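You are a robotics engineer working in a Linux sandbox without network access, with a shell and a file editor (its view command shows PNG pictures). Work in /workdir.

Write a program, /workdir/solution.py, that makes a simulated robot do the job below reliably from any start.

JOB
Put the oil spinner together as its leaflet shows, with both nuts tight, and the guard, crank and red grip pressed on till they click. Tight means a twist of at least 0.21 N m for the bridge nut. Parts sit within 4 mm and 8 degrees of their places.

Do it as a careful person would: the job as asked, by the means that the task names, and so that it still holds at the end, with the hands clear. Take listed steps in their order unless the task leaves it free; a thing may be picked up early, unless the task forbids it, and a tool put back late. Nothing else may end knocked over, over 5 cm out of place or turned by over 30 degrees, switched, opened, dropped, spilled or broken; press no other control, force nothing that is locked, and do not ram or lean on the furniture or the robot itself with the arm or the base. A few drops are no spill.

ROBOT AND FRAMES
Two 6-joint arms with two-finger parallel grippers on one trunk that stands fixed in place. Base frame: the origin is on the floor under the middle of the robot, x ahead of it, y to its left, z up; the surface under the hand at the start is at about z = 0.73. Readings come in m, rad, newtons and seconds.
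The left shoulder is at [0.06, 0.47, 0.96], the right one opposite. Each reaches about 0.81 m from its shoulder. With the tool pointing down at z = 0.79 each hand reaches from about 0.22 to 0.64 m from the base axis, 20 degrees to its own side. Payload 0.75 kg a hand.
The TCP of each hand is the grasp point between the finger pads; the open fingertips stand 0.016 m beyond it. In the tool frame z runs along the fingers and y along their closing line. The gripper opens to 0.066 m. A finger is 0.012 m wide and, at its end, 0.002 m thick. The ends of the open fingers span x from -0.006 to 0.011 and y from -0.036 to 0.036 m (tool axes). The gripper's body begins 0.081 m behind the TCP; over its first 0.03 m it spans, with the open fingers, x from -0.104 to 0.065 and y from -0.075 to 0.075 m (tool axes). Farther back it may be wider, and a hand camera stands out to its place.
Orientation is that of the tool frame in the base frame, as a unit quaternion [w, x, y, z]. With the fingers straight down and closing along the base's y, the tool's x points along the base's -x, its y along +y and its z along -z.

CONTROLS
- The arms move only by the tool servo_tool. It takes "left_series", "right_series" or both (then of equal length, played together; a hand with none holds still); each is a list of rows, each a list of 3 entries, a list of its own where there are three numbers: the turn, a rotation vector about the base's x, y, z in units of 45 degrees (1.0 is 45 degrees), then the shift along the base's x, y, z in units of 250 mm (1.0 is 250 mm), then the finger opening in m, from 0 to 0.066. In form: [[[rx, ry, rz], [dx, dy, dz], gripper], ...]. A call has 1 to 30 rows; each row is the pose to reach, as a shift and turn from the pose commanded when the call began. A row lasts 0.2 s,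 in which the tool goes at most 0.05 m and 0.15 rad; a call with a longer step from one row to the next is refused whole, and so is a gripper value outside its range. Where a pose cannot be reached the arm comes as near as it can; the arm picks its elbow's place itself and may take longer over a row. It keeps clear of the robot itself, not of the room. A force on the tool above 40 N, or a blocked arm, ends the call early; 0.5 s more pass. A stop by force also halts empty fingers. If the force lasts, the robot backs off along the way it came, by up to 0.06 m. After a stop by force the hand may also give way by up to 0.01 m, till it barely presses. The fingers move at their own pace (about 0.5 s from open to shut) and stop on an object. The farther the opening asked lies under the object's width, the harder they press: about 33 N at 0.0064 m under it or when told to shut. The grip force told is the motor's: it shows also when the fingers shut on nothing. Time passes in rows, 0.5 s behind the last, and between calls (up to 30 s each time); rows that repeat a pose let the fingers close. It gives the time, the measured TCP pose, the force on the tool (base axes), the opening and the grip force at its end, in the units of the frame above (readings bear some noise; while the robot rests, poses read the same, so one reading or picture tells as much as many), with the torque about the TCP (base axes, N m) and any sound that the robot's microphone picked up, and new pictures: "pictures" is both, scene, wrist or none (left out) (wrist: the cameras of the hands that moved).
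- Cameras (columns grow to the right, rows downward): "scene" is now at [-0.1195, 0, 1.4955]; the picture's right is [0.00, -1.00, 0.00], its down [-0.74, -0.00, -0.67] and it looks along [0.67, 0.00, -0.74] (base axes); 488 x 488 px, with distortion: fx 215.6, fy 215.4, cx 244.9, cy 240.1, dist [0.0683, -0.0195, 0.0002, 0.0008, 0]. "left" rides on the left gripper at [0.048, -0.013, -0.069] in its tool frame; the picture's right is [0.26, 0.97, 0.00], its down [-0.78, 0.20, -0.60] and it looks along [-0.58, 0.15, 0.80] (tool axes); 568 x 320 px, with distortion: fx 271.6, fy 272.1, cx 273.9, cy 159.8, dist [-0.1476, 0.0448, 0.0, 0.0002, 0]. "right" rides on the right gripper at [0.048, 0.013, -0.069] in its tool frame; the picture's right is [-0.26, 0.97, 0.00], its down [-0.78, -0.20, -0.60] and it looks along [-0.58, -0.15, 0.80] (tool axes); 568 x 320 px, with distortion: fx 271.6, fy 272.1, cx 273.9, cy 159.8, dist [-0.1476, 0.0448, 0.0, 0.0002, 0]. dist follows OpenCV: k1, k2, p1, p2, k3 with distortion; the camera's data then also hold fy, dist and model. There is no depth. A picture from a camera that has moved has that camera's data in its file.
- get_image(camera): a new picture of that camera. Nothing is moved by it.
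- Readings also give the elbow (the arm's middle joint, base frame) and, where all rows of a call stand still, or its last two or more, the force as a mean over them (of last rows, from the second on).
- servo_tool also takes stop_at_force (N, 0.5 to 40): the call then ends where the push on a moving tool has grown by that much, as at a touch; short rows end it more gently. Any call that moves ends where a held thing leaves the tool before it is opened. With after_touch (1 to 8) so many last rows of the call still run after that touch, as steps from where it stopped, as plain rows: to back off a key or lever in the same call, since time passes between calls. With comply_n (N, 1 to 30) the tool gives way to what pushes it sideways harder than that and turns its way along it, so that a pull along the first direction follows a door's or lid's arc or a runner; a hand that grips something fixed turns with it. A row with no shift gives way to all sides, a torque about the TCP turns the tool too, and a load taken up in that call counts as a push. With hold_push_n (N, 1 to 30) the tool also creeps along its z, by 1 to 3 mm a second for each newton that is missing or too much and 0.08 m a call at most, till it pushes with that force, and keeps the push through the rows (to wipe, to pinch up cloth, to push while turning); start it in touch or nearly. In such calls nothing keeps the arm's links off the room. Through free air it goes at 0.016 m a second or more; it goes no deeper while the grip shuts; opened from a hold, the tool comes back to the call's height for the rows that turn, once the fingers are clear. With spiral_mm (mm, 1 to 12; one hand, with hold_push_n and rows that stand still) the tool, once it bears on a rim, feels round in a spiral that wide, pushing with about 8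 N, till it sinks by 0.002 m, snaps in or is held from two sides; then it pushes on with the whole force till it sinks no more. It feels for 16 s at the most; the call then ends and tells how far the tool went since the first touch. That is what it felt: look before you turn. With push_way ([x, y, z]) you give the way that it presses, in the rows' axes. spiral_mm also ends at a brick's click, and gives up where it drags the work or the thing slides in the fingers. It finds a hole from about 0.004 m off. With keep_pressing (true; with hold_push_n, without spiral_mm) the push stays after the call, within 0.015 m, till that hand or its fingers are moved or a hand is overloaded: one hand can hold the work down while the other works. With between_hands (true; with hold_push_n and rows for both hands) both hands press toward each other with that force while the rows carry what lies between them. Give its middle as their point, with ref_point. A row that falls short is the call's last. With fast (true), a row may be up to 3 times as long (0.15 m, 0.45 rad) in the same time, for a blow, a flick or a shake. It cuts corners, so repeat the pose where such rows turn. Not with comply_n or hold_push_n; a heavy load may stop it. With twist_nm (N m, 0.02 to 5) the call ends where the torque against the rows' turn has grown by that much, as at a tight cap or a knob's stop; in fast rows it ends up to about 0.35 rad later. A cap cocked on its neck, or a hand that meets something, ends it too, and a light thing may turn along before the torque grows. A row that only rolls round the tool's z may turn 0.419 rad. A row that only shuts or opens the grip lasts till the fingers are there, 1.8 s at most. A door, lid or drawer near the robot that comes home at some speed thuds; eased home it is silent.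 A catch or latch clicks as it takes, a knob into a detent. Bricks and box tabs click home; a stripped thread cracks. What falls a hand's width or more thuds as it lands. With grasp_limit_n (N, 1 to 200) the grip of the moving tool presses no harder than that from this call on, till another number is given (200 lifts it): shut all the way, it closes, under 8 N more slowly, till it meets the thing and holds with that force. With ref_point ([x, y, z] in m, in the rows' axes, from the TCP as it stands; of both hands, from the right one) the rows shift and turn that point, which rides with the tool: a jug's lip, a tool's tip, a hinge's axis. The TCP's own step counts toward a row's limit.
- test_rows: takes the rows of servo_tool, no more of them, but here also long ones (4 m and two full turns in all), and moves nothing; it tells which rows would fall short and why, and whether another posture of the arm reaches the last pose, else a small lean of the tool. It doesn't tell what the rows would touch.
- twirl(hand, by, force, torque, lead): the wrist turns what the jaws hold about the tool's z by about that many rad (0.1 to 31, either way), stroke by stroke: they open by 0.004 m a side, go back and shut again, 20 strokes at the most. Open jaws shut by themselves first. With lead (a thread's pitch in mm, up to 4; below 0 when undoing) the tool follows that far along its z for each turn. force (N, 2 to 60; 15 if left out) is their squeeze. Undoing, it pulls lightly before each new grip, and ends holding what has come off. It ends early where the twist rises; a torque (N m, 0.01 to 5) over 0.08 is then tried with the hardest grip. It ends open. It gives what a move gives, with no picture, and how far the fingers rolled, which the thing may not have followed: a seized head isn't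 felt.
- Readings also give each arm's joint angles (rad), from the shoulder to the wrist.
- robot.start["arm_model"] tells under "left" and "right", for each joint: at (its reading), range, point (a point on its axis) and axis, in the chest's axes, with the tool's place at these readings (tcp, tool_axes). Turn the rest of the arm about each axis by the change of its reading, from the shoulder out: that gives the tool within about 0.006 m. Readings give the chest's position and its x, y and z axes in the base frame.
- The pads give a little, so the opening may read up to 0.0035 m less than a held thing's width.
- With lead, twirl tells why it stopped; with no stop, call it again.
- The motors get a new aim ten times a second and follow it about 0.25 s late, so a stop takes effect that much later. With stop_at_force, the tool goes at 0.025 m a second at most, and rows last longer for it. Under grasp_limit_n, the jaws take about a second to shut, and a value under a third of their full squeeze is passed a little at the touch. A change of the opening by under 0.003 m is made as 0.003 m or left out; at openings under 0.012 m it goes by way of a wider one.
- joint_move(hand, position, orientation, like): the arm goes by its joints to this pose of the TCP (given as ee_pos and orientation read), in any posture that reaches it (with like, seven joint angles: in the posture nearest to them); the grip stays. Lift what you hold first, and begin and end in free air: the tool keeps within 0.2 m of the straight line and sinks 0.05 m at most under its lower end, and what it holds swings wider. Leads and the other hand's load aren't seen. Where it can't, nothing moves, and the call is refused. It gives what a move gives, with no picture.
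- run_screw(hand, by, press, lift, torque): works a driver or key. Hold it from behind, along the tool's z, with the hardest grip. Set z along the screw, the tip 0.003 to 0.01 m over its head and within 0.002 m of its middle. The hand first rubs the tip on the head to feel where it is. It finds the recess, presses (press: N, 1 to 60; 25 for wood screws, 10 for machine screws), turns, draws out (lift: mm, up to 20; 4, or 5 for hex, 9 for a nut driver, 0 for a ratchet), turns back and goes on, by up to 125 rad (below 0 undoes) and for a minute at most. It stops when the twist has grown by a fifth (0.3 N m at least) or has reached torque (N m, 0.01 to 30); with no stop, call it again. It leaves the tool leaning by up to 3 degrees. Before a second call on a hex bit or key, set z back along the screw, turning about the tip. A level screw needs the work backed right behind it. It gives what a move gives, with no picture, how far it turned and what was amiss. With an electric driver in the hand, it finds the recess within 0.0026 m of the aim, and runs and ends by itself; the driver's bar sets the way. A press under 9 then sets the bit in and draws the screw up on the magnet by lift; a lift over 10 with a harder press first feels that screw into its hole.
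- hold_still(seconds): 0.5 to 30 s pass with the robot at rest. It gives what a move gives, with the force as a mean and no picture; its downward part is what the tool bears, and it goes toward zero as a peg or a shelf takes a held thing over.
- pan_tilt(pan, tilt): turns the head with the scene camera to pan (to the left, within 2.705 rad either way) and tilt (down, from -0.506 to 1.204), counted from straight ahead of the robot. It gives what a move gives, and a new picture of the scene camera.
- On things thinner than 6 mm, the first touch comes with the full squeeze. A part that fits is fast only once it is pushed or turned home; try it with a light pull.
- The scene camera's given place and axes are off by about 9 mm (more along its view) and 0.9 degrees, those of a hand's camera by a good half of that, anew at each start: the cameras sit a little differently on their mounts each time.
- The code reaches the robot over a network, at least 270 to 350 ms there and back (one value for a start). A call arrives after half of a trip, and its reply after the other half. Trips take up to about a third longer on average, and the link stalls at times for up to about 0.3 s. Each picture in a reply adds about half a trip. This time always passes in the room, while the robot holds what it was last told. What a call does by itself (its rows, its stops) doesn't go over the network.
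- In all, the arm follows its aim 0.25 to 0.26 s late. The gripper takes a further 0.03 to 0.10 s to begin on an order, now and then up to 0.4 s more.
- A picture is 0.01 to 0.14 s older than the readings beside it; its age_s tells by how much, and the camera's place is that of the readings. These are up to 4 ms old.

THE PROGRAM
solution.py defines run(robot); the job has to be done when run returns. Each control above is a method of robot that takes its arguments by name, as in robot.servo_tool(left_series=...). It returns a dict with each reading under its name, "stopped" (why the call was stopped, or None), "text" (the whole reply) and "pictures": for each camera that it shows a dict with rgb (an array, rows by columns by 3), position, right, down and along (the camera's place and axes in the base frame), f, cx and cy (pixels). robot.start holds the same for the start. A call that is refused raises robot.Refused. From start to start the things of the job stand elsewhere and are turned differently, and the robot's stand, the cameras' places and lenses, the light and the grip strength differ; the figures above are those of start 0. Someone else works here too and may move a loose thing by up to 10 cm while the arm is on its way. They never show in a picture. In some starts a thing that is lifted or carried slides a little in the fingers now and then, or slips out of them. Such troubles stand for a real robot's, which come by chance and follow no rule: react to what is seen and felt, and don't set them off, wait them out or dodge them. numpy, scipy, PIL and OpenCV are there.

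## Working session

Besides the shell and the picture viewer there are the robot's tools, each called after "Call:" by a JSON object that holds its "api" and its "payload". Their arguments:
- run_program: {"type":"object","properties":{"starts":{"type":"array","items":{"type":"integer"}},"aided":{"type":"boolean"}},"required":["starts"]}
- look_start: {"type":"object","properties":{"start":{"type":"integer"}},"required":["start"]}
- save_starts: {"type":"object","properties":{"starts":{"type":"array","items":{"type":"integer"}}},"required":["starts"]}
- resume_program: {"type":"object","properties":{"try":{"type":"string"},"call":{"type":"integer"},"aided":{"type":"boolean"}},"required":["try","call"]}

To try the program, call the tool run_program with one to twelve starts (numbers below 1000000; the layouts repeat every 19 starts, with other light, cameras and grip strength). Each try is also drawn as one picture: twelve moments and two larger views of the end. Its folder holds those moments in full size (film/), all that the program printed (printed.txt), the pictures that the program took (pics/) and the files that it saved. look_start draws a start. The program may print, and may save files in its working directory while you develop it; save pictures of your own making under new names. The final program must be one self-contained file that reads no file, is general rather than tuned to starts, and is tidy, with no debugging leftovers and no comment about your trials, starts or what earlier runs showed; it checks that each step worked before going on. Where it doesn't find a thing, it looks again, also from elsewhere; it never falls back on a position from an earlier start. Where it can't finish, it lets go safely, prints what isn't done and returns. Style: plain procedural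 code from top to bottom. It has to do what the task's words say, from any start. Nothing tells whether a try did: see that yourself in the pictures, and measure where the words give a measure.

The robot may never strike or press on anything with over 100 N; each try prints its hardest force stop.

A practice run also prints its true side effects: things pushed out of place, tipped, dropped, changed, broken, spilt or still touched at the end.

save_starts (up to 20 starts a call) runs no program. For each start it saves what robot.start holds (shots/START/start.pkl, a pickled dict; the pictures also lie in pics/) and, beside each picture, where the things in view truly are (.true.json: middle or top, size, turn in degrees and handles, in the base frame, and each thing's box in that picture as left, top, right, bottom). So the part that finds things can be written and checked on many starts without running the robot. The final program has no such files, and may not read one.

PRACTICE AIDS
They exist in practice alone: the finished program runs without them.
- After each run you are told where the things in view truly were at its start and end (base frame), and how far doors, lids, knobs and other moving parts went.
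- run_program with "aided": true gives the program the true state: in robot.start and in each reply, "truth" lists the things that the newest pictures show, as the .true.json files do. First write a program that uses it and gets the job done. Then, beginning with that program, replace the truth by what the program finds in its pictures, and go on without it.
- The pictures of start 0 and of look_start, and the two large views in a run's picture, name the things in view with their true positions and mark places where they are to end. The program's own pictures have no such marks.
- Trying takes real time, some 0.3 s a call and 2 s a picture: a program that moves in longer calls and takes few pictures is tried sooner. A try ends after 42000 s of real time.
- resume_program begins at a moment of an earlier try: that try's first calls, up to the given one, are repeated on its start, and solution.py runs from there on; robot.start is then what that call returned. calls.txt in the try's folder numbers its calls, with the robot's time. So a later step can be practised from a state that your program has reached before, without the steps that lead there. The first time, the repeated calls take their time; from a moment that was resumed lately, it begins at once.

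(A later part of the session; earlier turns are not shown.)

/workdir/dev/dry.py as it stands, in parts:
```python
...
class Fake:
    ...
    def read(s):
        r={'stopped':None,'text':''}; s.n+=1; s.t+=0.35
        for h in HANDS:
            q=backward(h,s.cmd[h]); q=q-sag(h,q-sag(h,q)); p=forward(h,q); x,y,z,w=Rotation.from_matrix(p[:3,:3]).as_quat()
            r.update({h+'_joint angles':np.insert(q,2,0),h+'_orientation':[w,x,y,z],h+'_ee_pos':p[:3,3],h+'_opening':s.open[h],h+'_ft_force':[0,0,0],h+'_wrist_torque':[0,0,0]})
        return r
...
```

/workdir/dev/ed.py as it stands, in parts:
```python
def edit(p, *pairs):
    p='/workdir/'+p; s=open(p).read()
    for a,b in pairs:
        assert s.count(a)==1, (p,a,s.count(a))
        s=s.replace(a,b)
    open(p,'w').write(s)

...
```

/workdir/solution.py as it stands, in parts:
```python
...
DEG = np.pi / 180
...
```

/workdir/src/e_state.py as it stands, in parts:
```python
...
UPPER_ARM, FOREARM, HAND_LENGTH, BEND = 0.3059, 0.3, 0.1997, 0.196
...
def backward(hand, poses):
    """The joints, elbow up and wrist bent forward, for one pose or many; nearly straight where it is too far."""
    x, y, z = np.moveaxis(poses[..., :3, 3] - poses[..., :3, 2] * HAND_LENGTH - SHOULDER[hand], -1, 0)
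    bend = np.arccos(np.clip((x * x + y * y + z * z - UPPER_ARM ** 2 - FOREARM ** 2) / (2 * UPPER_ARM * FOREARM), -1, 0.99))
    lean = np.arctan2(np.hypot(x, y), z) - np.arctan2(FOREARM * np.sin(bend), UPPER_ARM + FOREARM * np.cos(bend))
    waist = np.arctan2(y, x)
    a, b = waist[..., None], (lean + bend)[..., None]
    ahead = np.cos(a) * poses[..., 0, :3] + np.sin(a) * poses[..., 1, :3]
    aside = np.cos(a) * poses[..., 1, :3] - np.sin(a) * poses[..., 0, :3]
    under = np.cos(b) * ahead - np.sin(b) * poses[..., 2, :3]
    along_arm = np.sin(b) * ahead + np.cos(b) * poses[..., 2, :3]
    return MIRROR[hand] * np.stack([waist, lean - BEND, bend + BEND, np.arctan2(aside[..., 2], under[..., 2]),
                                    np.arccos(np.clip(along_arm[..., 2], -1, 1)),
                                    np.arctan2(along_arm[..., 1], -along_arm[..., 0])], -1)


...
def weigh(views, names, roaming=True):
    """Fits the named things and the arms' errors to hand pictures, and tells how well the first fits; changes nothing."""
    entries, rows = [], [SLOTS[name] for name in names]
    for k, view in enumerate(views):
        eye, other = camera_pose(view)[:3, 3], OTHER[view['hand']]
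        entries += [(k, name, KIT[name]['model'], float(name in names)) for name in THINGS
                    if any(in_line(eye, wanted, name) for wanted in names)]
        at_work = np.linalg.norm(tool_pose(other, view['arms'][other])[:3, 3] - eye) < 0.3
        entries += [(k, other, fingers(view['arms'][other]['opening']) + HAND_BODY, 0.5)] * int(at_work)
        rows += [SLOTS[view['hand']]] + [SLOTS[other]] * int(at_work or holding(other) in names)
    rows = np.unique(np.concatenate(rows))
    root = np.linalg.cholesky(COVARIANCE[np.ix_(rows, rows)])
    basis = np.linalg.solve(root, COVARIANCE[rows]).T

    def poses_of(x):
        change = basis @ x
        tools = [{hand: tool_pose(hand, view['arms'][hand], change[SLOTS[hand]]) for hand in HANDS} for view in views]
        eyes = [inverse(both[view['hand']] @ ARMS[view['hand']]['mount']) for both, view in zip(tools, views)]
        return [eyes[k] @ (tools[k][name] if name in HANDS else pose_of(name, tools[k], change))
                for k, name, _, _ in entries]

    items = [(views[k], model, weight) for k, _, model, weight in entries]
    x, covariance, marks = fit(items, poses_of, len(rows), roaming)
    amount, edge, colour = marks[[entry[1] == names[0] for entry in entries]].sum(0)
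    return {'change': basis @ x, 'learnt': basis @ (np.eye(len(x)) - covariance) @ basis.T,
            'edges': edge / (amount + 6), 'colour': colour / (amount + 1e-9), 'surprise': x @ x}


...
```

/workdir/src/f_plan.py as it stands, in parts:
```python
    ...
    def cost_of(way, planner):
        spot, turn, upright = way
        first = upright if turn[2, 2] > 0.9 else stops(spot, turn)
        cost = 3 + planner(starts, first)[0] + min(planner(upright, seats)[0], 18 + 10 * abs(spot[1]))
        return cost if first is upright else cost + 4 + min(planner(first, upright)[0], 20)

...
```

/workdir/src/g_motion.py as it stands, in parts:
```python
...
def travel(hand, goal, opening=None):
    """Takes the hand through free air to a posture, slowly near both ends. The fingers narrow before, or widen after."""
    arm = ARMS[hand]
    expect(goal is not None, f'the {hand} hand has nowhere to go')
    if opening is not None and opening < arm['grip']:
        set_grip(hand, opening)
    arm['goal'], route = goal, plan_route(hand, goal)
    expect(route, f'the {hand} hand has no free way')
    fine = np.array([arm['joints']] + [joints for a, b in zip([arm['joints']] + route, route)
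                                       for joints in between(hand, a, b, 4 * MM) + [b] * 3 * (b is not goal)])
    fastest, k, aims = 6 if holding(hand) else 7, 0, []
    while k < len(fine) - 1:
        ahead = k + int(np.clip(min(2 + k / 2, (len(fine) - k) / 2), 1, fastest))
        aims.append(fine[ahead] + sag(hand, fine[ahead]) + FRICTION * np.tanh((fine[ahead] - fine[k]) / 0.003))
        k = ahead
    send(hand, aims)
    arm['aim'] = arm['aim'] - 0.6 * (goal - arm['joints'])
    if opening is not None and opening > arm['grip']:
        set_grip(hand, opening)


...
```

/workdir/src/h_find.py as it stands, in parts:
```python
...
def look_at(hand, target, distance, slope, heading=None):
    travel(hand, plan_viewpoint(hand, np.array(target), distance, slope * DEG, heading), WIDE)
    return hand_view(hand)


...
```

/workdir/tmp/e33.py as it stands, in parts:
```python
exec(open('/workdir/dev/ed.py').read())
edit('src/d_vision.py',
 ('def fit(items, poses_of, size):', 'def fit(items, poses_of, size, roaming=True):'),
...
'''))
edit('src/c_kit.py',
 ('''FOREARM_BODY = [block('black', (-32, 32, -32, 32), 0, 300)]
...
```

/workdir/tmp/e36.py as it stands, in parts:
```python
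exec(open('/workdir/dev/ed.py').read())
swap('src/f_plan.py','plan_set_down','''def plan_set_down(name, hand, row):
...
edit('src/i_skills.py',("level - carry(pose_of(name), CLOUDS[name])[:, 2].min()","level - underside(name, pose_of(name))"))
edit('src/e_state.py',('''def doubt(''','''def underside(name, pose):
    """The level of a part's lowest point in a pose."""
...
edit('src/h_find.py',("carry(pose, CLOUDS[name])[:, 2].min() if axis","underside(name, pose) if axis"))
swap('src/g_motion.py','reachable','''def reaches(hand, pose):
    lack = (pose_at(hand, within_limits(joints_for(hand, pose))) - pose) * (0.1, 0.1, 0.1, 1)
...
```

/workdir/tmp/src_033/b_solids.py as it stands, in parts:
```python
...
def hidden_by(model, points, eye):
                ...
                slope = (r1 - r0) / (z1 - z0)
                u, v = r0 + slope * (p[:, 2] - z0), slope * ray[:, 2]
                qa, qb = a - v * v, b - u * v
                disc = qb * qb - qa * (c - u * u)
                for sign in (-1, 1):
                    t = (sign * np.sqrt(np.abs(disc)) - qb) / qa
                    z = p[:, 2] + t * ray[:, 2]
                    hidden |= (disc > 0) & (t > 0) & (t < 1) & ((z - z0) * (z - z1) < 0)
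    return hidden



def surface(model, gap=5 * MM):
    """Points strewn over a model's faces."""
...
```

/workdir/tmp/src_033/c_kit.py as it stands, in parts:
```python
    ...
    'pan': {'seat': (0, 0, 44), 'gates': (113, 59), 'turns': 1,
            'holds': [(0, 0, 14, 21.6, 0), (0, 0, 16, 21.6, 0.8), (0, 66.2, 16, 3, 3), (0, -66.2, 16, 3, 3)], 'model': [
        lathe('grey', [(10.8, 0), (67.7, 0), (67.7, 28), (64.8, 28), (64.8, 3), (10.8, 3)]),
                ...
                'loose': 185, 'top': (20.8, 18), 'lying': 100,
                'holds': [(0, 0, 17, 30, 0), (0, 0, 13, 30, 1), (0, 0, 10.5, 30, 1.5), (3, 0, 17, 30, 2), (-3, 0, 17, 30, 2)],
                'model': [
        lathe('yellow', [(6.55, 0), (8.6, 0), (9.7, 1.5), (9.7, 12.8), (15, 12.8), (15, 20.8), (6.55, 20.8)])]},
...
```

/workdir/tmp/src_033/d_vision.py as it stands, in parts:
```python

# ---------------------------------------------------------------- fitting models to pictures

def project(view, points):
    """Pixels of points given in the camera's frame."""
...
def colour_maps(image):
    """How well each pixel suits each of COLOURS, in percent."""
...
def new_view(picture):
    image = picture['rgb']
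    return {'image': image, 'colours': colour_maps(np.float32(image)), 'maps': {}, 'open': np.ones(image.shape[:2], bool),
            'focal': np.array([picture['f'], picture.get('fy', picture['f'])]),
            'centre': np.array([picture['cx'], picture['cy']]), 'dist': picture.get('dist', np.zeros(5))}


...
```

```bash
cd /workdir; cat src/h_find.py; sed -n 355,367p src/f_plan.py
```

```text
# ---------------------------------------------------------------- finding things

def spot(name, views, middle, span, count=4):
    """Scores and poses on the table within a span of a place, best first, in which the pictures seem to show a thing."""
    cell, side = 4 * MM, 15
    offsets = (np.indices((side, side)).reshape(2, -1) - side // 2) * cell
    yaws = np.arange(0, 360 / max(KIT[name]['turns'], 1), {'base': 15, 'bridge': 7.5, 'crank': 20}.get(name, 360)) * DEG
    xs, ys = np.arange(0.2, 0.86, side * cell), np.arange(-0.69, 0.72, side * cell)
    scores = np.zeros((min(len(views), 4), len(yaws), len(xs), side, len(ys), side), np.float32)
    colour = COLOURS.index(KIT[name]['model'][0]['colour'])
    eyes = [inverse(camera_pose(view)) for view in views]
    for i, j in np.ndindex(len(xs), len(ys)):
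        if (np.abs((xs[i], ys[j]) - middle[:2]) > span).any():
            continue
        probes = [carry(eye, np.c_[offsets.T + (xs[i], ys[j]), np.full(side * side, BOARD + 10 * MM)]) for eye in eyes]
        probes = [points[in_sight(view, points)] for view, points in zip(views, probes)]
        for rank, k in enumerate(np.argsort([-np.sum(1 / np.linalg.norm(points, axis=1)) for points in probes])[:4]):
            u, v = project(views[k], probes[k]).astype(int).T
            moves = np.r_[eyes[k][:3, :2] @ offsets, np.zeros((3, side * side))]
            for n, yaw in enumerate(yaws if views[k]['colours'][colour, v, u].sum() > 200 or name == 'guard' else ()):
                pose = eyes[k] @ resting(name, (xs[i], ys[j]), about_z(yaw))
                edges = visible_edges([(views[k], KIT[name]['model'], 1)], [pose], 5)[0]
                expected = SIZES[name] * views[k]['focal'][0] / np.linalg.norm(pose[:3, 3])
                scores[rank, n, i, :, j] = (suitability(views[k], edges, moves, 3).reshape(side, side)
                                            / max(edges['weight'].sum(), 0.8 * expected))
    scores = maximum_filter(scores.reshape(len(scores), len(yaws), len(xs) * side, -1), (1, 1, 2, 2))
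    scores = np.sort(scores, 0)[-2:].mean(0)
    best = scores.max(0)
    grid = np.moveaxis(np.indices(best.shape), 0, -1) * cell + (xs[0], ys[0]) + offsets[:, 0]
    for taken in ROOM['keep out'] + [carry(pose_of(other), CLOUDS[other]) for other in things_on('table')]:
        best[cKDTree(taken[:, :2]).query(grid, distance_upper_bound=9 * MM)[0] < np.inf] = 0
    found = []
    while len(found) < count and best.max() > 0.15:
        i, j = np.unravel_index(best.argmax(), best.shape)
        found.append((best[i, j], resting(name, grid[i, j], about_z(yaws[scores[:, i, j].argmax()]))))
        best[np.linalg.norm(grid - grid[i, j], axis=-1) < 25 * MM] = 0
    return found


def ways_to_lie(name, guess):
    """Poses in which a thing may lie near a guess, the likeliest first, each with its scatter in mm and degrees."""
    place, yaw = carry(guess, MIDDLES[name]), bearing_of(guess[:3, 0])
    for turn in range(0, 360, 15 if name == 'pan' else 360):
        yield resting(name, place, about_z(yaw)) @ about_z(turn * DEG), (6, 6, 0.4), (0.3, 0.3, 8)
    if name in SMALL + ('crank',):
        yield resting(name, place, about_z(yaw), TABLE), (6, 6, 0.4), (0.3, 0.3, 8)
    if name == 'crank':
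        yield resting(name, place, about_z(yaw)), (6, 6, 3), 10
    for tilt, count in ((180, 1), (35, 6), (80, 8), (140, 6)) if name in SMALL else ():
        for heading in np.arange(count) * 2 * np.pi / count:
            yield resting(name, place, about_z(heading) @ about_y(tilt * DEG), TABLE + 3 * MM), (6, 6, 4), 18


def recognise(name, views, guess):
    """Fits a thing in each way that it may lie near the guess, keeps the best and returns its score."""
    best = (-1, guess)
    for pose, shift, turn in ways_to_lie(name, guess):
        believe(name, 'table', pose, shift, turn)
        trial = weigh(views, [name])
        score = trial['edges'] * min(1, 0.4 + trial['colour'])
        if score > best[0] + 0.01 * (name in SMALL):
            best = (score, varied(name, trial['change']))
        if best[0] > 0.8 and name != 'pan':
            break
    lay_down(name, best[1])
    return best[0]


def lay_down(name, pose, shift=2):
    """Notes a thing as lying on the table, and as lying flat if it nearly does."""
    if name == 'bush' and pose[2, 2] < 0:  # it is the same either way up
        pose = nudged(pose, turn=pose[:3, 0] * np.pi, pivot=carry(pose, MIDDLES[name]))
    axis = UP * np.sign(pose[2, 2])
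    if abs(pose[2, 2]) > np.cos(8 * DEG):
        pose = nudged(pose, turn=turn_onto(pose[:3, 2], axis), pivot=carry(pose, MIDDLES[name]))
        foot = underside(name, pose) if axis[2] < 0 else pose[2, 3]
        floor = BOARD if foot > (BOARD + TABLE) / 2 else TABLE
        believe(name, 'table', raised(pose, floor - foot), (shift, shift, 0.3), (0.3, 0.3, shift))
    else:
        believe(name, 'table', pose, shift, 4)


def look_at(hand, target, distance, slope, heading=None):
    travel(hand, plan_viewpoint(hand, np.array(target), distance, slope * DEG, heading), WIDE)
    return hand_view(hand)


def nearer_hand(place):
    return 'left' if place[1] > 0 else 'right'


def fit_mount(hand, views):
    """Finds how the camera sits on the hand from the fingers that it sees."""
    def mount(x):
        return nudged(ARMS[hand]['mount'], x[:3] * 4 * MM, x[3:] * 0.3 * DEG)
    items = [({**view, 'open': view['open'] | True}, fingers(view['arms'][hand]['opening'], 1), 1) for view in views]
    ARMS[hand]['mount'] = mount(fit(items, lambda x: [inverse(mount(x))] * len(views), 6)[0])
    for view in views:
        mask_fingers(view)


def calibrate(hand):
    """Learns an arm's errors from pictures of the base from several sides; returns these pictures."""
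    target = carry(pose_of('base'), (-0.025, 0, 0.05))
    heading, side = bearing_of(target - SHOULDER[hand]), np.sign(SHOULDER[hand][1])
    views = [look_at(hand, target, distance, slope, heading + side * aside * DEG) for distance, slope, aside in
             ((0.4, 50, 10), (0.34, 45, 40), (0.34, 70, 30), (0.34, 60, -35), (0.36, 40, -20), (0.45, 30, 5))]
    fit_mount(hand, views[:4])
    seen = [observe([view], ['base'], 0.5) for view in views]
    seen = [done or observe([view], ['base'], 0.5) for done, view in zip(seen, views)]
    expect(sum(seen) >= 4, f'the {hand} camera does not make out the base')
    return views


def survey(hand, slope, ahead=0):
    """Pictures from above of one hand's half of the table, beside the base or farther ahead."""
    make_room(hand)
    place, side = pose_of('base')[:3, 3], np.sign(SHOULDER[hand][1])
    return [look_at(hand, place + (x + ahead, side * y, 0), 0.33, slope)
            for x, y in ((-0.15, 0.15), (0.03, 0.24), (0.06, 0.43), (-0.12, 0.42))]


def place_near_base(solid, views, guesses):
    """The pose of the board or the leaflet, fitted from the best of some guesses (mm from the spindle)."""
    eyes, fits = np.array([inverse(camera_pose(view)) for view in views]), []
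    for guess in guesses:
        def pose(x):
            return pose_of('base') @ frame(np.r_[guess + x[:2] * (8, 14), 0] * MM, UP * x[2] * 3 * DEG)
        x, _, marks = fit([(view, [solid], 1) for view in views], lambda x: eyes @ pose(x), 3)
        fits.append((marks[:, 1].sum() / (marks[:, 0].sum() + 6), pose(x)))
    return max(fits, key=lambda each: each[0])[1]


def keep_out(leaflet_poses):
    ROOM['keep out'] = [carry(pose, LEAFLET_CLOUD) for pose in leaflet_poses]
    ROOM['keep out'].append(surface(OTHER_KITS, 10 * MM) + pose_of('base')[:3, 3])


def find(name, views, middle, span):
    """Looks closely at the places where the pictures seem to show a part, till it is made out at one of them."""
    THINGS.pop(name, None)
    tried = []
    for _, guess in spot(name, views, middle, span):
        place = carry(guess, MIDDLES[name])
        hand = nearer_hand(place)
        heading, distance = bearing_of(place - SHOULDER[hand]), 0.11 + 1.3 * SIZES[name]
        try:
            make_room(hand)
            close = [look_at(hand, place, distance, slope, heading + aside * DEG) for slope, aside in ((65, -25), (45, 25))]
        except Exception as error:
            print(f'{name}: {error}; looking elsewhere')
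            continue
        tried.append((recognise(name, close, guess), THINGS.pop(name)['pose'], close))
        if tried[-1][0] > (0.7 if tried[:-1] else 0.6):
            break
    score, pose, close = max(tried, key=lambda each: each[0], default=(0, None, None))
    if score > 0.55:
        lay_down(name, pose)
        for view in close:
            observe([view], [name])
    return score > 0.55


def search(name, near=None, views=()):
    """Finds a part: in the pictures given or near a place, and failing that in new pictures of the whole table."""
    middle, span = pose_of('base')[:3, 3] - (0.04, 0, 0), (0.27, 0.58)
    if near is not None:
        hand, place = nearer_hand(near), np.r_[near[:2], BOARD]
        THINGS.pop(name, None)
        make_room(hand)
        heading = bearing_of(place - SHOULDER[hand])
        if find(name, [look_at(hand, place, 0.33, 65, heading + aside * DEG) for aside in (-30, 30)], place, 0.15):
            return
    elif views and find(name, views, middle, span):
        return
    for slope, ahead in ((75, 0), (50, 0.22), (50, 0)):
        if find(name, [view for hand in HANDS for view in survey(hand, slope, ahead)], middle + (ahead, 0, 0), span):
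            return
    raise RuntimeError(f'the {name} is not to be seen')


def make_room(hand):
    """Parks the other hand unless it is well on its own side."""
    other = OTHER[hand]
    if tool_pose(other)[1, 3] * np.sign(SHOULDER[other][1]) < 0.3:
        park(other)


def start_afresh():
    """Forgets all that was learnt of the arms and the room."""
    THINGS.clear()
    COVARIANCE[:] = 0
    ROOM.update({'keep out': [], 'board': np.eye(4), 'headroom': 0.14, 'part': None, 'fast': set()})
    for hand in HANDS:
        side = np.sign(SHOULDER[hand][1])
        ahead = unit(np.array([-0.578, side * 0.153, 0.8015]))
        right = unit(np.cross(ahead, UP))
        mount = frame((0.0478, -side * 0.0127, -0.0695), np.stack([right, np.cross(ahead, right), ahead], 1))
        ARMS[hand] = {'errors': np.zeros(22), 'mount': mount, 'grip': WIDE, 'width': np.inf, 'seen at': np.zeros(6),
                      'claims': [], 'troubles': [], 'at work': None}
        COVARIANCE[SLOTS[hand], SLOTS[hand]] = ARM_SCATTER ** 2
    take_readings(ROOM['robot'].start)
    for hand in HANDS:
        park(hand)


def find_base():
    """Finds the base with the head's camera and learns the arms' errors from it; returns pictures of the table."""
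    for pan, tilt in ((0, 0.84), (0.3, 0.95), (-0.3, 0.7)):
        start_afresh()
        try:
            guesses = spot('base', [scene_view(pan, tilt)], np.array([0.5, 0]), (0.25, 0.35))
            expect(guesses, 'the head camera does not show it')
            believe('base', 'table', raised(guesses[0][1], BOARD - guesses[0][1][2, 3]), (20, 20, 0.1), (0.05, 0.05, 6))
            views = []
            for hand in HANDS:
                make_room(hand)
                views += calibrate(hand)
                keep_out([pose_of('base') @ frame((125 * MM, y * MM, 0)) for y in (-70, 70)])
                views += survey(hand, 65)
            return views
        except Exception as error:
            print(f'base: {error}; looking again')
            for hand in HANDS:
                park(hand)
    raise RuntimeError('the base is not to be seen')


def find_kit():
    """Finds the base, the board, the leaflet and the parts, the tall ones first."""
    views = find_base()
    ROOM['board'] = place_near_base(WORK_BOARD, views, [(-75, 0)])
    keep_out([place_near_base(LEAFLET, views, [(133, y) for y in range(-90, 91, 30)])])
    for name in ('lid', 'basket', 'bridge', 'guard', 'pan'):
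        search(name, views=views)
    ROOM['headroom'] = 0
    for name in ('cup', 'bearing', 'bush', 'crank', 'grip') + NUTS:
        search(name, views=views)
        spot, turn, upright = way
        first = upright if turn[2, 2] > 0.9 else stops(spot, turn)
        cost = 3 + planner(starts, first)[0] + min(planner(upright, seats)[0], 18 + 10 * abs(spot[1]))
        return cost if first is upright else cost + 4 + min(planner(first, upright)[0], 20)

    ways, badly_turned = [], name in SMALL and pose_of(name)[2, 2] < 0.6
    sideways = [yaw @ about_y(KIT[name].get('lying', 95) * DEG) for yaw in YAWS if badly_turned]
    for tightness, spot in free_spots(name):
        for yaw in YAWS[:None if KIT[name]['turns'] else 1]:
            upright = stops(spot, yaw)
            ways += [(tightness + cost_of(way, rough), way) for way in [(spot, turn, upright) for turn in [yaw] + sideways]]
    cost, way = cheapest(ways, lambda way: cost_of(way, plan_carry) - cost_of(way, rough), 30)
    return plan_carry(starts, stops(*way[:2]))[1] if cost < most else None
```

```bash
cd /workdir; export OMP_NUM_THREADS=1; cp -r src tmp/src_034pre; cat > tmp/e.py <<'EOF'
exec(open('/workdir/dev/ed.py').read())
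edit('src/c_kit.py',("""                'holds': [(0, 0, 17, 30, 0), (0, 0, 13, 30, 1), (0, 0, 10.5, 30, 1.5), (3, 0, 17, 30, 2), (-3, 0, 17, 30, 2)],
                'model': [""","""                'holds': [(0, 0, 17, 30, 0), (0, 0, 13, 30, 1), (0, 0, 10.5, 30, 1.5),
                          (3, 0, 17, 30, 2), (-3, 0, 17, 30, 2)], 'model': ["""),
("""            'holds': [(0, 0, 14, 21.6, 0), (0, 0, 16, 21.6, 0.8), (0, 66.2, 16, 3, 3), (0, -66.2, 16, 3, 3)], 'model': [""",
"""            'holds': [(0, 0, 14, 21.6, 0), (0, 0, 16, 21.6, 0.8), (0, 66.2, 16, 3, 3), (0, -66.2, 16, 3, 3)], 'model': ["""))
edit('src/d_vision.py',("""    return {'image': image, 'colours': colour_maps(np.float32(image)), 'maps': {}, 'open': np.ones(image.shape[:2], bool),
            'focal': np.array([picture['f'], picture.get('fy', picture['f'])]),""","""    return {'image': image, 'colours': colour_maps(np.float32(image)), 'open': np.ones(image.shape[:2], bool),
            'maps': {}, 'focal': np.array([picture['f'], picture.get('fy', picture['f'])]),"""),
("""
# ---------------------------------------------------------------- fitting models""","""

# ---------------------------------------------------------------- fitting models"""))
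edit('src/e_state.py',("""    bend = np.arccos(np.clip((x * x + y * y + z * z - UPPER_ARM ** 2 - FOREARM ** 2) / (2 * UPPER_ARM * FOREARM), -1, 0.99))""",
"""    cosine = (x * x + y * y + z * z - UPPER_ARM ** 2 - FOREARM ** 2) / (2 * UPPER_ARM * FOREARM)
    bend = np.arccos(np.clip(cosine, -1, 0.99))"""),
("""Fits the named things and the arms' errors to hand pictures, and tells how well the first fits; changes nothing.""","""Fits the named things and the arms' errors to hand pictures on trial, and tells how well the first fits."""))
edit('src/f_plan.py',("""            ways += [(tightness + cost_of(way, rough), way) for way in [(spot, turn, upright) for turn in [yaw] + sideways]]""",
"""            ways += [(tightness + cost_of(way, rough), way)
                     for way in [(spot, turn, upright) for turn in [yaw] + sideways]]"""))
edit('src/g_motion.py',("""Takes the hand through free air to a posture, slowly near both ends. The fingers narrow before, or widen after.""","""Takes the hand through free air to a posture, slowly near the ends. The fingers narrow first, or widen last."""))
edit('src/h_find.py',("""Scores and poses on the table within a span of a place, best first, in which the pictures seem to show a thing.""","""Scores and poses, best first, in which the pictures seem to show a thing within a span of a place."""),
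("""            close = [look_at(hand, place, distance, slope, heading + aside * DEG) for slope, aside in ((65, -25), (45, 25))]""",
"""            close = [look_at(hand, place, distance, slope, heading + aside * DEG)
                     for slope, aside in ((65, -25), (45, 25))]"""))
edit('src/b_solids.py',("""    return hidden



def""","""    return hidden


def"""))
EOF
python tmp/e.py; cat src/*.py > solution.py; awk 'length>120{print FILENAME": "FNR": "$0}' solution.py; python -c "import solution"; python dev/dry.py 7 8 2>&1 | tail -5
```

```text
  far view lend_an_eye pan right 0.31/0.18 slope 20/40 az 15
  left nut 2s R h0,11 [az12 t0 b1.35 g4/30] [az50 t0 b1.07 g4/30] via1 [398. -80.]
  grip 0s R h0,26 [az60 t60 b1.27 g18/11] [az40 t60 b0.48 g14/23] seat
  PRINT the spinner is put together 
  swings ['x-23l65', 'x-27l65', 90.0, 112.5, 'bl0.3az-5', 'br0.4az15', 'cl0.3az-5', 'cr0.4az15', 'gl0.5az-15', 'gr1.3az25'] sim 1752s calls 670 cpu 40s mem 193
```

Call:
{"api": "run_program", "payload": {"starts": [133,134,135,136,137,140,141]}}

```text
start 133: the program ran to its end; ended at 2234 s after 1033 calls; force stops 0; side effects: none; picture: runs/034_start133/film.png
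truly, at the start (base frame, m): drip cup middle [0.434, 0.447, 0.751], turned 114.0 degrees; oil pan middle [0.273, 0.248, 0.752], turned -180.0 degrees; thrust bush middle [0.32, 0.446, 0.745], turned 177.0 degrees; spin basket middle [0.239, -0.172, 0.797], turned -167.0 degrees; spinner lid middle [0.443, -0.195, 0.75], turned -90.0 degrees; bridge bar middle [0.238, 0.02, 0.744], turned -90.0 degrees; top bearing middle [0.497, 0.422, 0.748], turned -14.0 degrees; splash guard middle [0.438, 0.265, 0.771], turned 81.0 degrees; bridge nut middle [0.248, -0.305, 0.745], turned -90.0 degrees; bridge nut middle [0.299, -0.417, 0.742], turned -20.0 degrees; crank middle [0.317, -0.289, 0.752], turned 147.0 degrees; crank grip middle [0.517, -0.344, 0.749], turned 26.0 degrees; spinner base middle [0.409, 0.02, 0.827], turned -90.0 degrees; beige work board middle [0.358, 0.02, 0.738], turned -90.0 degrees; spinner leaflet middle [0.662, 0.054, 0.863], turned -91.0 degrees
truly, at the end (base frame, m): drip cup middle [0.336, 0.019, 0.763], turned 114.0 degrees; oil pan middle [0.42, 0.02, 0.796], turned -91.0 degrees; spin basket middle [0.433, 0.021, 0.869], turned 129.0 degrees; spinner lid middle [0.434, 0.02, 0.874], turned -130.0 degrees; bridge bar middle [0.433, 0.021, 0.896], turned -90.0 degrees; top bearing middle [0.433, 0.021, 0.901], turned -44.0 degrees; splash guard middle [0.433, 0.02, 0.835], turned 32.0 degrees; bridge nut middle [0.433, -0.068, 0.909], turned 141.0 degrees; bridge nut middle [0.433, 0.108, 0.909], turned 133.0 degrees; crank middle [0.456, 0.02, 0.93], turned -91.0 degrees; crank grip middle [0.482, 0.019, 0.944], turned -114.0 degrees; bag spout middle [0.478, -0.505, 0.763], turned -90.0 degrees; spacer sleeve middle [0.533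, -0.575, 0.797], turned -90.0 degrees; ring arm middle [0.453, -0.702, 0.738], turned 0.0 degrees
the spinner is put together

start 134: the program ran to its end; ended at 2580 s after 1170 calls; force stops 0; side effects: none; picture: runs/034_start134/film.png
truly, at the start (base frame, m): drip cup middle [0.532, 0.461, 0.751], turned 121.0 degrees; oil pan middle [0.323, 0.298, 0.752], turned 180.0 degrees; thrust bush middle [0.471, 0.48, 0.745], turned 25.0 degrees; spin basket middle [0.328, -0.162, 0.797], turned 83.0 degrees; spinner lid middle [0.503, -0.159, 0.75], turned 31.0 degrees; bridge bar middle [0.288, 0.07, 0.744], turned -90.0 degrees; top bearing middle [0.418, 0.478, 0.748], turned 96.0 degrees; splash guard middle [0.501, 0.338, 0.771], turned 2.0 degrees; bridge nut middle [0.298, -0.255, 0.745], turned -90.0 degrees; bridge nut middle [0.27, -0.337, 0.745], turned -70.0 degrees; crank middle [0.439, -0.317, 0.752], turned -89.0 degrees; crank grip middle [0.417, -0.404, 0.741], turned -169.0 degrees; beige work board middle [0.408, 0.07, 0.738], turned -90.0 degrees; spinner base middle [0.459, 0.07, 0.827], turned -90.0 degrees; spinner leaflet middle [0.714, 0.081, 0.863], turned -92.0 degrees
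truly, at the end (base frame, m): drip cup middle [0.386, 0.071, 0.763], turned 133.0 degrees; oil pan middle [0.47, 0.071, 0.796], turned -89.0 degrees; spin basket middle [0.483, 0.071, 0.869], turned 93.0 degrees; spinner lid middle [0.483, 0.071, 0.874], turned 83.0 degrees; bridge bar middle [0.482, 0.07, 0.896], turned -90.0 degrees; top bearing middle [0.482, 0.071, 0.901], turned 77.0 degrees; splash guard middle [0.483, 0.071, 0.835], turned -44.0 degrees; bridge nut middle [0.483, -0.017, 0.909], turned -37.0 degrees; bridge nut middle [0.482, 0.159, 0.909], turned 23.0 degrees; crank middle [0.506, 0.072, 0.93], turned -88.0 degrees; crank grip middle [0.532, 0.073, 0.945], turned -34.0 degrees; bag spout middle [0.528, -0.455, 0.763], turned -90.0 degrees; spacer sleeve middle [0.583, -0.525, 0.797], turned -90.0 degrees; ring arm middle [0.503, -0.653, 0.738], turned 0.0 degrees
the spinner is put together

start 135: the program ran to its end; ended at 2945 s after 1367 calls; force stops 0; side effects: none; picture: runs/034_start135/film.png
truly, at the start (base frame, m): drip cup middle [0.587, 0.353, 0.751], turned -96.0 degrees; oil pan middle [0.423, 0.248, 0.752], turned 180.0 degrees; thrust bush middle [0.646, 0.369, 0.745], turned -15.0 degrees; spin basket middle [0.418, -0.185, 0.797], turned -90.0 degrees; spinner lid middle [0.568, -0.188, 0.75], turned 12.0 degrees; bridge bar middle [0.388, 0.02, 0.744], turned -90.0 degrees; top bearing middle [0.517, 0.384, 0.748], turned 73.0 degrees; splash guard middle [0.596, 0.226, 0.771], turned -81.0 degrees; bridge nut middle [0.448, -0.277, 0.745], turned 41.0 degrees; bridge nut middle [0.374, -0.367, 0.745], turned -90.0 degrees; crank middle [0.513, -0.366, 0.752], turned 71.0 degrees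; crank grip middle [0.586, -0.299, 0.749], turned 144.0 degrees; beige work board middle [0.508, 0.02, 0.738], turned -90.0 degrees; spinner base middle [0.559, 0.02, 0.827], turned -90.0 degrees
truly, at the end (base frame, m): drip cup middle [0.487, 0.02, 0.763], turned -61.0 degrees; oil pan middle [0.57, 0.019, 0.796], turned -90.0 degrees; spin basket middle [0.583, 0.019, 0.869], turned 175.0 degrees; spinner lid middle [0.583, 0.02, 0.874], turned -29.0 degrees; bridge bar middle [0.582, 0.018, 0.896], turned -90.0 degrees; top bearing middle [0.583, 0.019, 0.901], turned 104.0 degrees; splash guard middle [0.583, 0.02, 0.835], turned -79.0 degrees; bridge nut middle [0.583, -0.069, 0.909], turned -22.0 degrees; bridge nut middle [0.584, 0.107, 0.909], turned -94.0 degrees; crank middle [0.606, 0.019, 0.93], turned -90.0 degrees; crank grip middle [0.632, 0.019, 0.945], turned -121.0 degrees; bag spout middle [0.628, -0.505, 0.763], turned -90.0 degrees
cup: the cup is not where it was; looking again
the spinner is put together

start 136: the program ran to its end; ended at 2448 s after 1147 calls; force stops 0; side effects: none; picture: runs/034_start136/film.png
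truly, at the start (base frame, m): drip cup middle [0.35, 0.468, 0.751], turned 87.0 degrees; oil pan middle [0.273, 0.348, 0.752], turned 180.0 degrees; thrust bush middle [0.282, 0.556, 0.742], turned -14.0 degrees; spin basket middle [0.276, -0.104, 0.797], turned -100.0 degrees; spinner lid middle [0.443, -0.095, 0.75], turned -90.0 degrees; bridge bar middle [0.238, 0.12, 0.744], turned -90.0 degrees; top bearing middle [0.508, 0.523, 0.748], turned -69.0 degrees; splash guard middle [0.451, 0.336, 0.771], turned -90.0 degrees; bridge nut middle [0.275, -0.227, 0.745], turned 2.0 degrees; bridge nut middle [0.277, -0.316, 0.743], turned -5.0 degrees; crank middle [0.385, -0.259, 0.752], turned 142.0 degrees; crank grip middle [0.497, -0.293, 0.749], turned -139.0 degrees; spinner base middle [0.409, 0.12, 0.827], turned -90.0 degrees; beige work board middle [0.358, 0.12, 0.738], turned -90.0 degrees; spinner leaflet middle [0.65, 0.132, 0.863], turned -90.0 degrees
truly, at the end (base frame, m): drip cup middle [0.335, 0.119, 0.763], turned 87.0 degrees; oil pan middle [0.42, 0.12, 0.796], turned -91.0 degrees; spin basket middle [0.432, 0.12, 0.869], turned -72.0 degrees; spinner lid middle [0.433, 0.12, 0.874], turned -40.0 degrees; bridge bar middle [0.432, 0.119, 0.896], turned -90.0 degrees; top bearing middle [0.432, 0.12, 0.901], turned -168.0 degrees; splash guard middle [0.433, 0.12, 0.835], turned -111.0 degrees; bridge nut middle [0.433, 0.032, 0.909], turned -80.0 degrees; bridge nut middle [0.432, 0.208, 0.909], turned 54.0 degrees; crank middle [0.455, 0.12, 0.93], turned -90.0 degrees; crank grip middle [0.482, 0.12, 0.945], turned -108.0 degrees; spacer sleeve middle [0.533, -0.475, 0.797], turned -90.0 degrees; bag spout middle [0.478, -0.405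, 0.763], turned -90.0 degrees; ring arm middle [0.453, -0.603, 0.738], turned 0.0 degrees
left nut: the left nut is not where it was; looking again
the spinner is put together

start 137: the program ran to its end; ended at 2467 s after 1126 calls; force stops 0; side effects: none; picture: runs/034_start137/film.png
truly, at the start (base frame, m): drip cup middle [0.566, 0.304, 0.751], turned 61.0 degrees; oil pan middle [0.323, 0.198, 0.752], turned 180.0 degrees; thrust bush middle [0.286, 0.362, 0.745], turned 84.0 degrees; spin basket middle [0.318, -0.235, 0.797], turned -90.0 degrees; spinner lid middle [0.479, -0.276, 0.75], turned 178.0 degrees; bridge bar middle [0.288, -0.03, 0.744], turned -90.0 degrees; top bearing middle [0.385, 0.316, 0.748], turned 63.0 degrees; splash guard middle [0.493, 0.195, 0.771], turned -90.0 degrees; bridge nut middle [0.314, -0.326, 0.745], turned 39.0 degrees; bridge nut middle [0.285, -0.467, 0.742], turned 42.0 degrees; crank middle [0.411, -0.404, 0.752], turned 26.0 degrees; crank grip middle [0.528, -0.52, 0.741], turned 57.0 degrees; beige work board middle [0.408, -0.03, 0.738], turned -90.0 degrees; spinner base middle [0.459, -0.03, 0.827], turned -90.0 degrees; spinner leaflet middle [0.711, 0.039, 0.863], turned -96.0 degrees
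truly, at the end (base frame, m): drip cup middle [0.388, -0.031, 0.763], turned 61.0 degrees; oil pan middle [0.471, -0.03, 0.796], turned -90.0 degrees; spin basket middle [0.484, -0.03, 0.869], turned -34.0 degrees; spinner lid middle [0.484, -0.03, 0.874], turned -102.0 degrees; bridge bar middle [0.485, -0.029, 0.896], turned -90.0 degrees; top bearing middle [0.484, -0.03, 0.901], turned -179.0 degrees; splash guard middle [0.484, -0.03, 0.835], turned -171.0 degrees; bridge nut middle [0.484, -0.118, 0.909], turned 135.0 degrees; bridge nut middle [0.484, 0.058, 0.909], turned -173.0 degrees; crank middle [0.507, -0.032, 0.93], turned -94.0 degrees; crank grip middle [0.533, -0.033, 0.945], turned -40.0 degrees; bag spout middle [0.528, -0.555, 0.763], turned -90.0 degrees; spacer sleeve middle [0.583, -0.625, 0.797], turned -90.0 degrees
guard: the guard is not where it was; looking again
the spinner is put together

start 140: the program ran to its end; ended at 2910 s after 1381 calls; force stops 0; side effects: none; picture: runs/034_start140/film.png
truly, at the start (base frame, m): drip cup middle [0.57, 0.49, 0.751], turned 96.0 degrees; oil pan middle [0.423, 0.348, 0.752], turned 180.0 degrees; thrust bush middle [0.519, 0.504, 0.745], turned -142.0 degrees; spin basket middle [0.418, -0.085, 0.797], turned -90.0 degrees; spinner lid middle [0.603, -0.082, 0.75], turned 87.0 degrees; bridge bar middle [0.378, 0.091, 0.744], turned -92.0 degrees; top bearing middle [0.37, 0.492, 0.748], turned 110.0 degrees; splash guard middle [0.593, 0.345, 0.771], turned -90.0 degrees; bridge nut middle [0.423, -0.202, 0.745], turned 93.0 degrees; bridge nut middle [0.411, -0.318, 0.742], turned 74.0 degrees; crank middle [0.502, -0.263, 0.752], turned 140.0 degrees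; crank grip middle [0.634, -0.274, 0.749], turned -90.0 degrees; beige work board middle [0.508, 0.12, 0.738], turned -90.0 degrees; spinner base middle [0.559, 0.12, 0.827], turned -90.0 degrees
truly, at the end (base frame, m): drip cup middle [0.486, 0.12, 0.763], turned 87.0 degrees; oil pan middle [0.57, 0.12, 0.796], turned -91.0 degrees; spin basket middle [0.583, 0.12, 0.869], turned -60.0 degrees; spinner lid middle [0.583, 0.119, 0.874], turned 147.0 degrees; bridge bar middle [0.582, 0.12, 0.896], turned -90.0 degrees; top bearing middle [0.582, 0.12, 0.901], turned -148.0 degrees; splash guard middle [0.583, 0.12, 0.835], turned -61.0 degrees; bridge nut middle [0.583, 0.032, 0.909], turned 172.0 degrees; bridge nut middle [0.583, 0.208, 0.909], turned -140.0 degrees; crank middle [0.606, 0.121, 0.93], turned -88.0 degrees; crank grip middle [0.632, 0.122, 0.944], turned 28.0 degrees
bridge: the bridge is not where it was; looking again
the spinner is put together

start 141: the program ran to its end; ended at 3241 s after 1460 calls; force stops 0; side effects: none; picture: runs/034_start141/film.png
truly, at the start (base frame, m): drip cup middle [0.367, 0.411, 0.751], turned -46.0 degrees; oil pan middle [0.423, 0.248, 0.752], turned 180.0 degrees; thrust bush middle [0.656, 0.448, 0.745], turned 140.0 degrees; spin basket middle [0.418, -0.185, 0.797], turned -90.0 degrees; spinner lid middle [0.597, -0.231, 0.75], turned -2.0 degrees; bridge bar middle [0.388, 0.02, 0.744], turned -90.0 degrees; top bearing middle [0.549, 0.371, 0.748], turned -54.0 degrees; splash guard middle [0.593, 0.245, 0.771], turned -90.0 degrees; bridge nut middle [0.51, -0.34, 0.745], turned -48.0 degrees; bridge nut middle [0.574, -0.383, 0.745], turned -129.0 degrees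; crank middle [0.44, -0.327, 0.752], turned 179.0 degrees; crank grip middle [0.751, -0.392, 0.741], turned -10.0 degrees; beige work board middle [0.508, 0.02, 0.738], turned -90.0 degrees; spinner base middle [0.559, 0.02, 0.827], turned -90.0 degrees
truly, at the end (base frame, m): drip cup middle [0.487, 0.02, 0.763], turned 15.0 degrees; oil pan middle [0.569, 0.02, 0.796], turned -89.0 degrees; spin basket middle [0.583, 0.02, 0.869], turned -165.0 degrees; spinner lid middle [0.583, 0.02, 0.874], turned -32.0 degrees; bridge bar middle [0.582, 0.019, 0.896], turned -90.0 degrees; top bearing middle [0.582, 0.02, 0.901], turned -32.0 degrees; splash guard middle [0.582, 0.02, 0.835], turned -160.0 degrees; bridge nut middle [0.583, -0.068, 0.909], turned -99.0 degrees; bridge nut middle [0.582, 0.108, 0.909], turned -42.0 degrees; crank middle [0.606, 0.021, 0.93], turned -88.0 degrees; crank grip middle [0.632, 0.021, 0.945], turned -101.0 degrees
pan: the left arm stopped short: stopped in row 1 (left hand): the held thing left the tool; the commanded pose is now the measured one; looking again
pan: the left arm does not reach so far; looking again
the spinner is put together
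```

```bash
cd /workdir; ls runs/034_start133 | head -20; sed -n 1,12p runs/034_start133/calls.txt | cut -c1-300; cat runs/034_start133/printed.txt; grep -c -i -E "click|snap" runs/034_start*/calls.txt; df -h /workdir | tail -1
```

```text
calls.txt
film
film.png
pics
printed.txt
solution.py
1 2.1 s joint_move
2 4.4 s joint_move
3 5.8 s pan_tilt
4 14.1 s servo_tool
5 14.5 s get_image
6 17.9 s servo_tool
7 18.2 s get_image
8 21.2 s servo_tool
9 21.5 s get_image
10 26.2 s servo_tool
11 26.5 s get_image
12 29.7 s servo_tool
the spinner is put together
runs/034_start133/calls.txt:0
runs/034_start134/calls.txt:0
runs/034_start135/calls.txt:0
runs/034_start136/calls.txt:0
runs/034_start137/calls.txt:0
runs/034_start140/calls.txt:0
runs/034_start141/calls.txt:0
/dev/vda        252G  5.9G   76G   8% /
```

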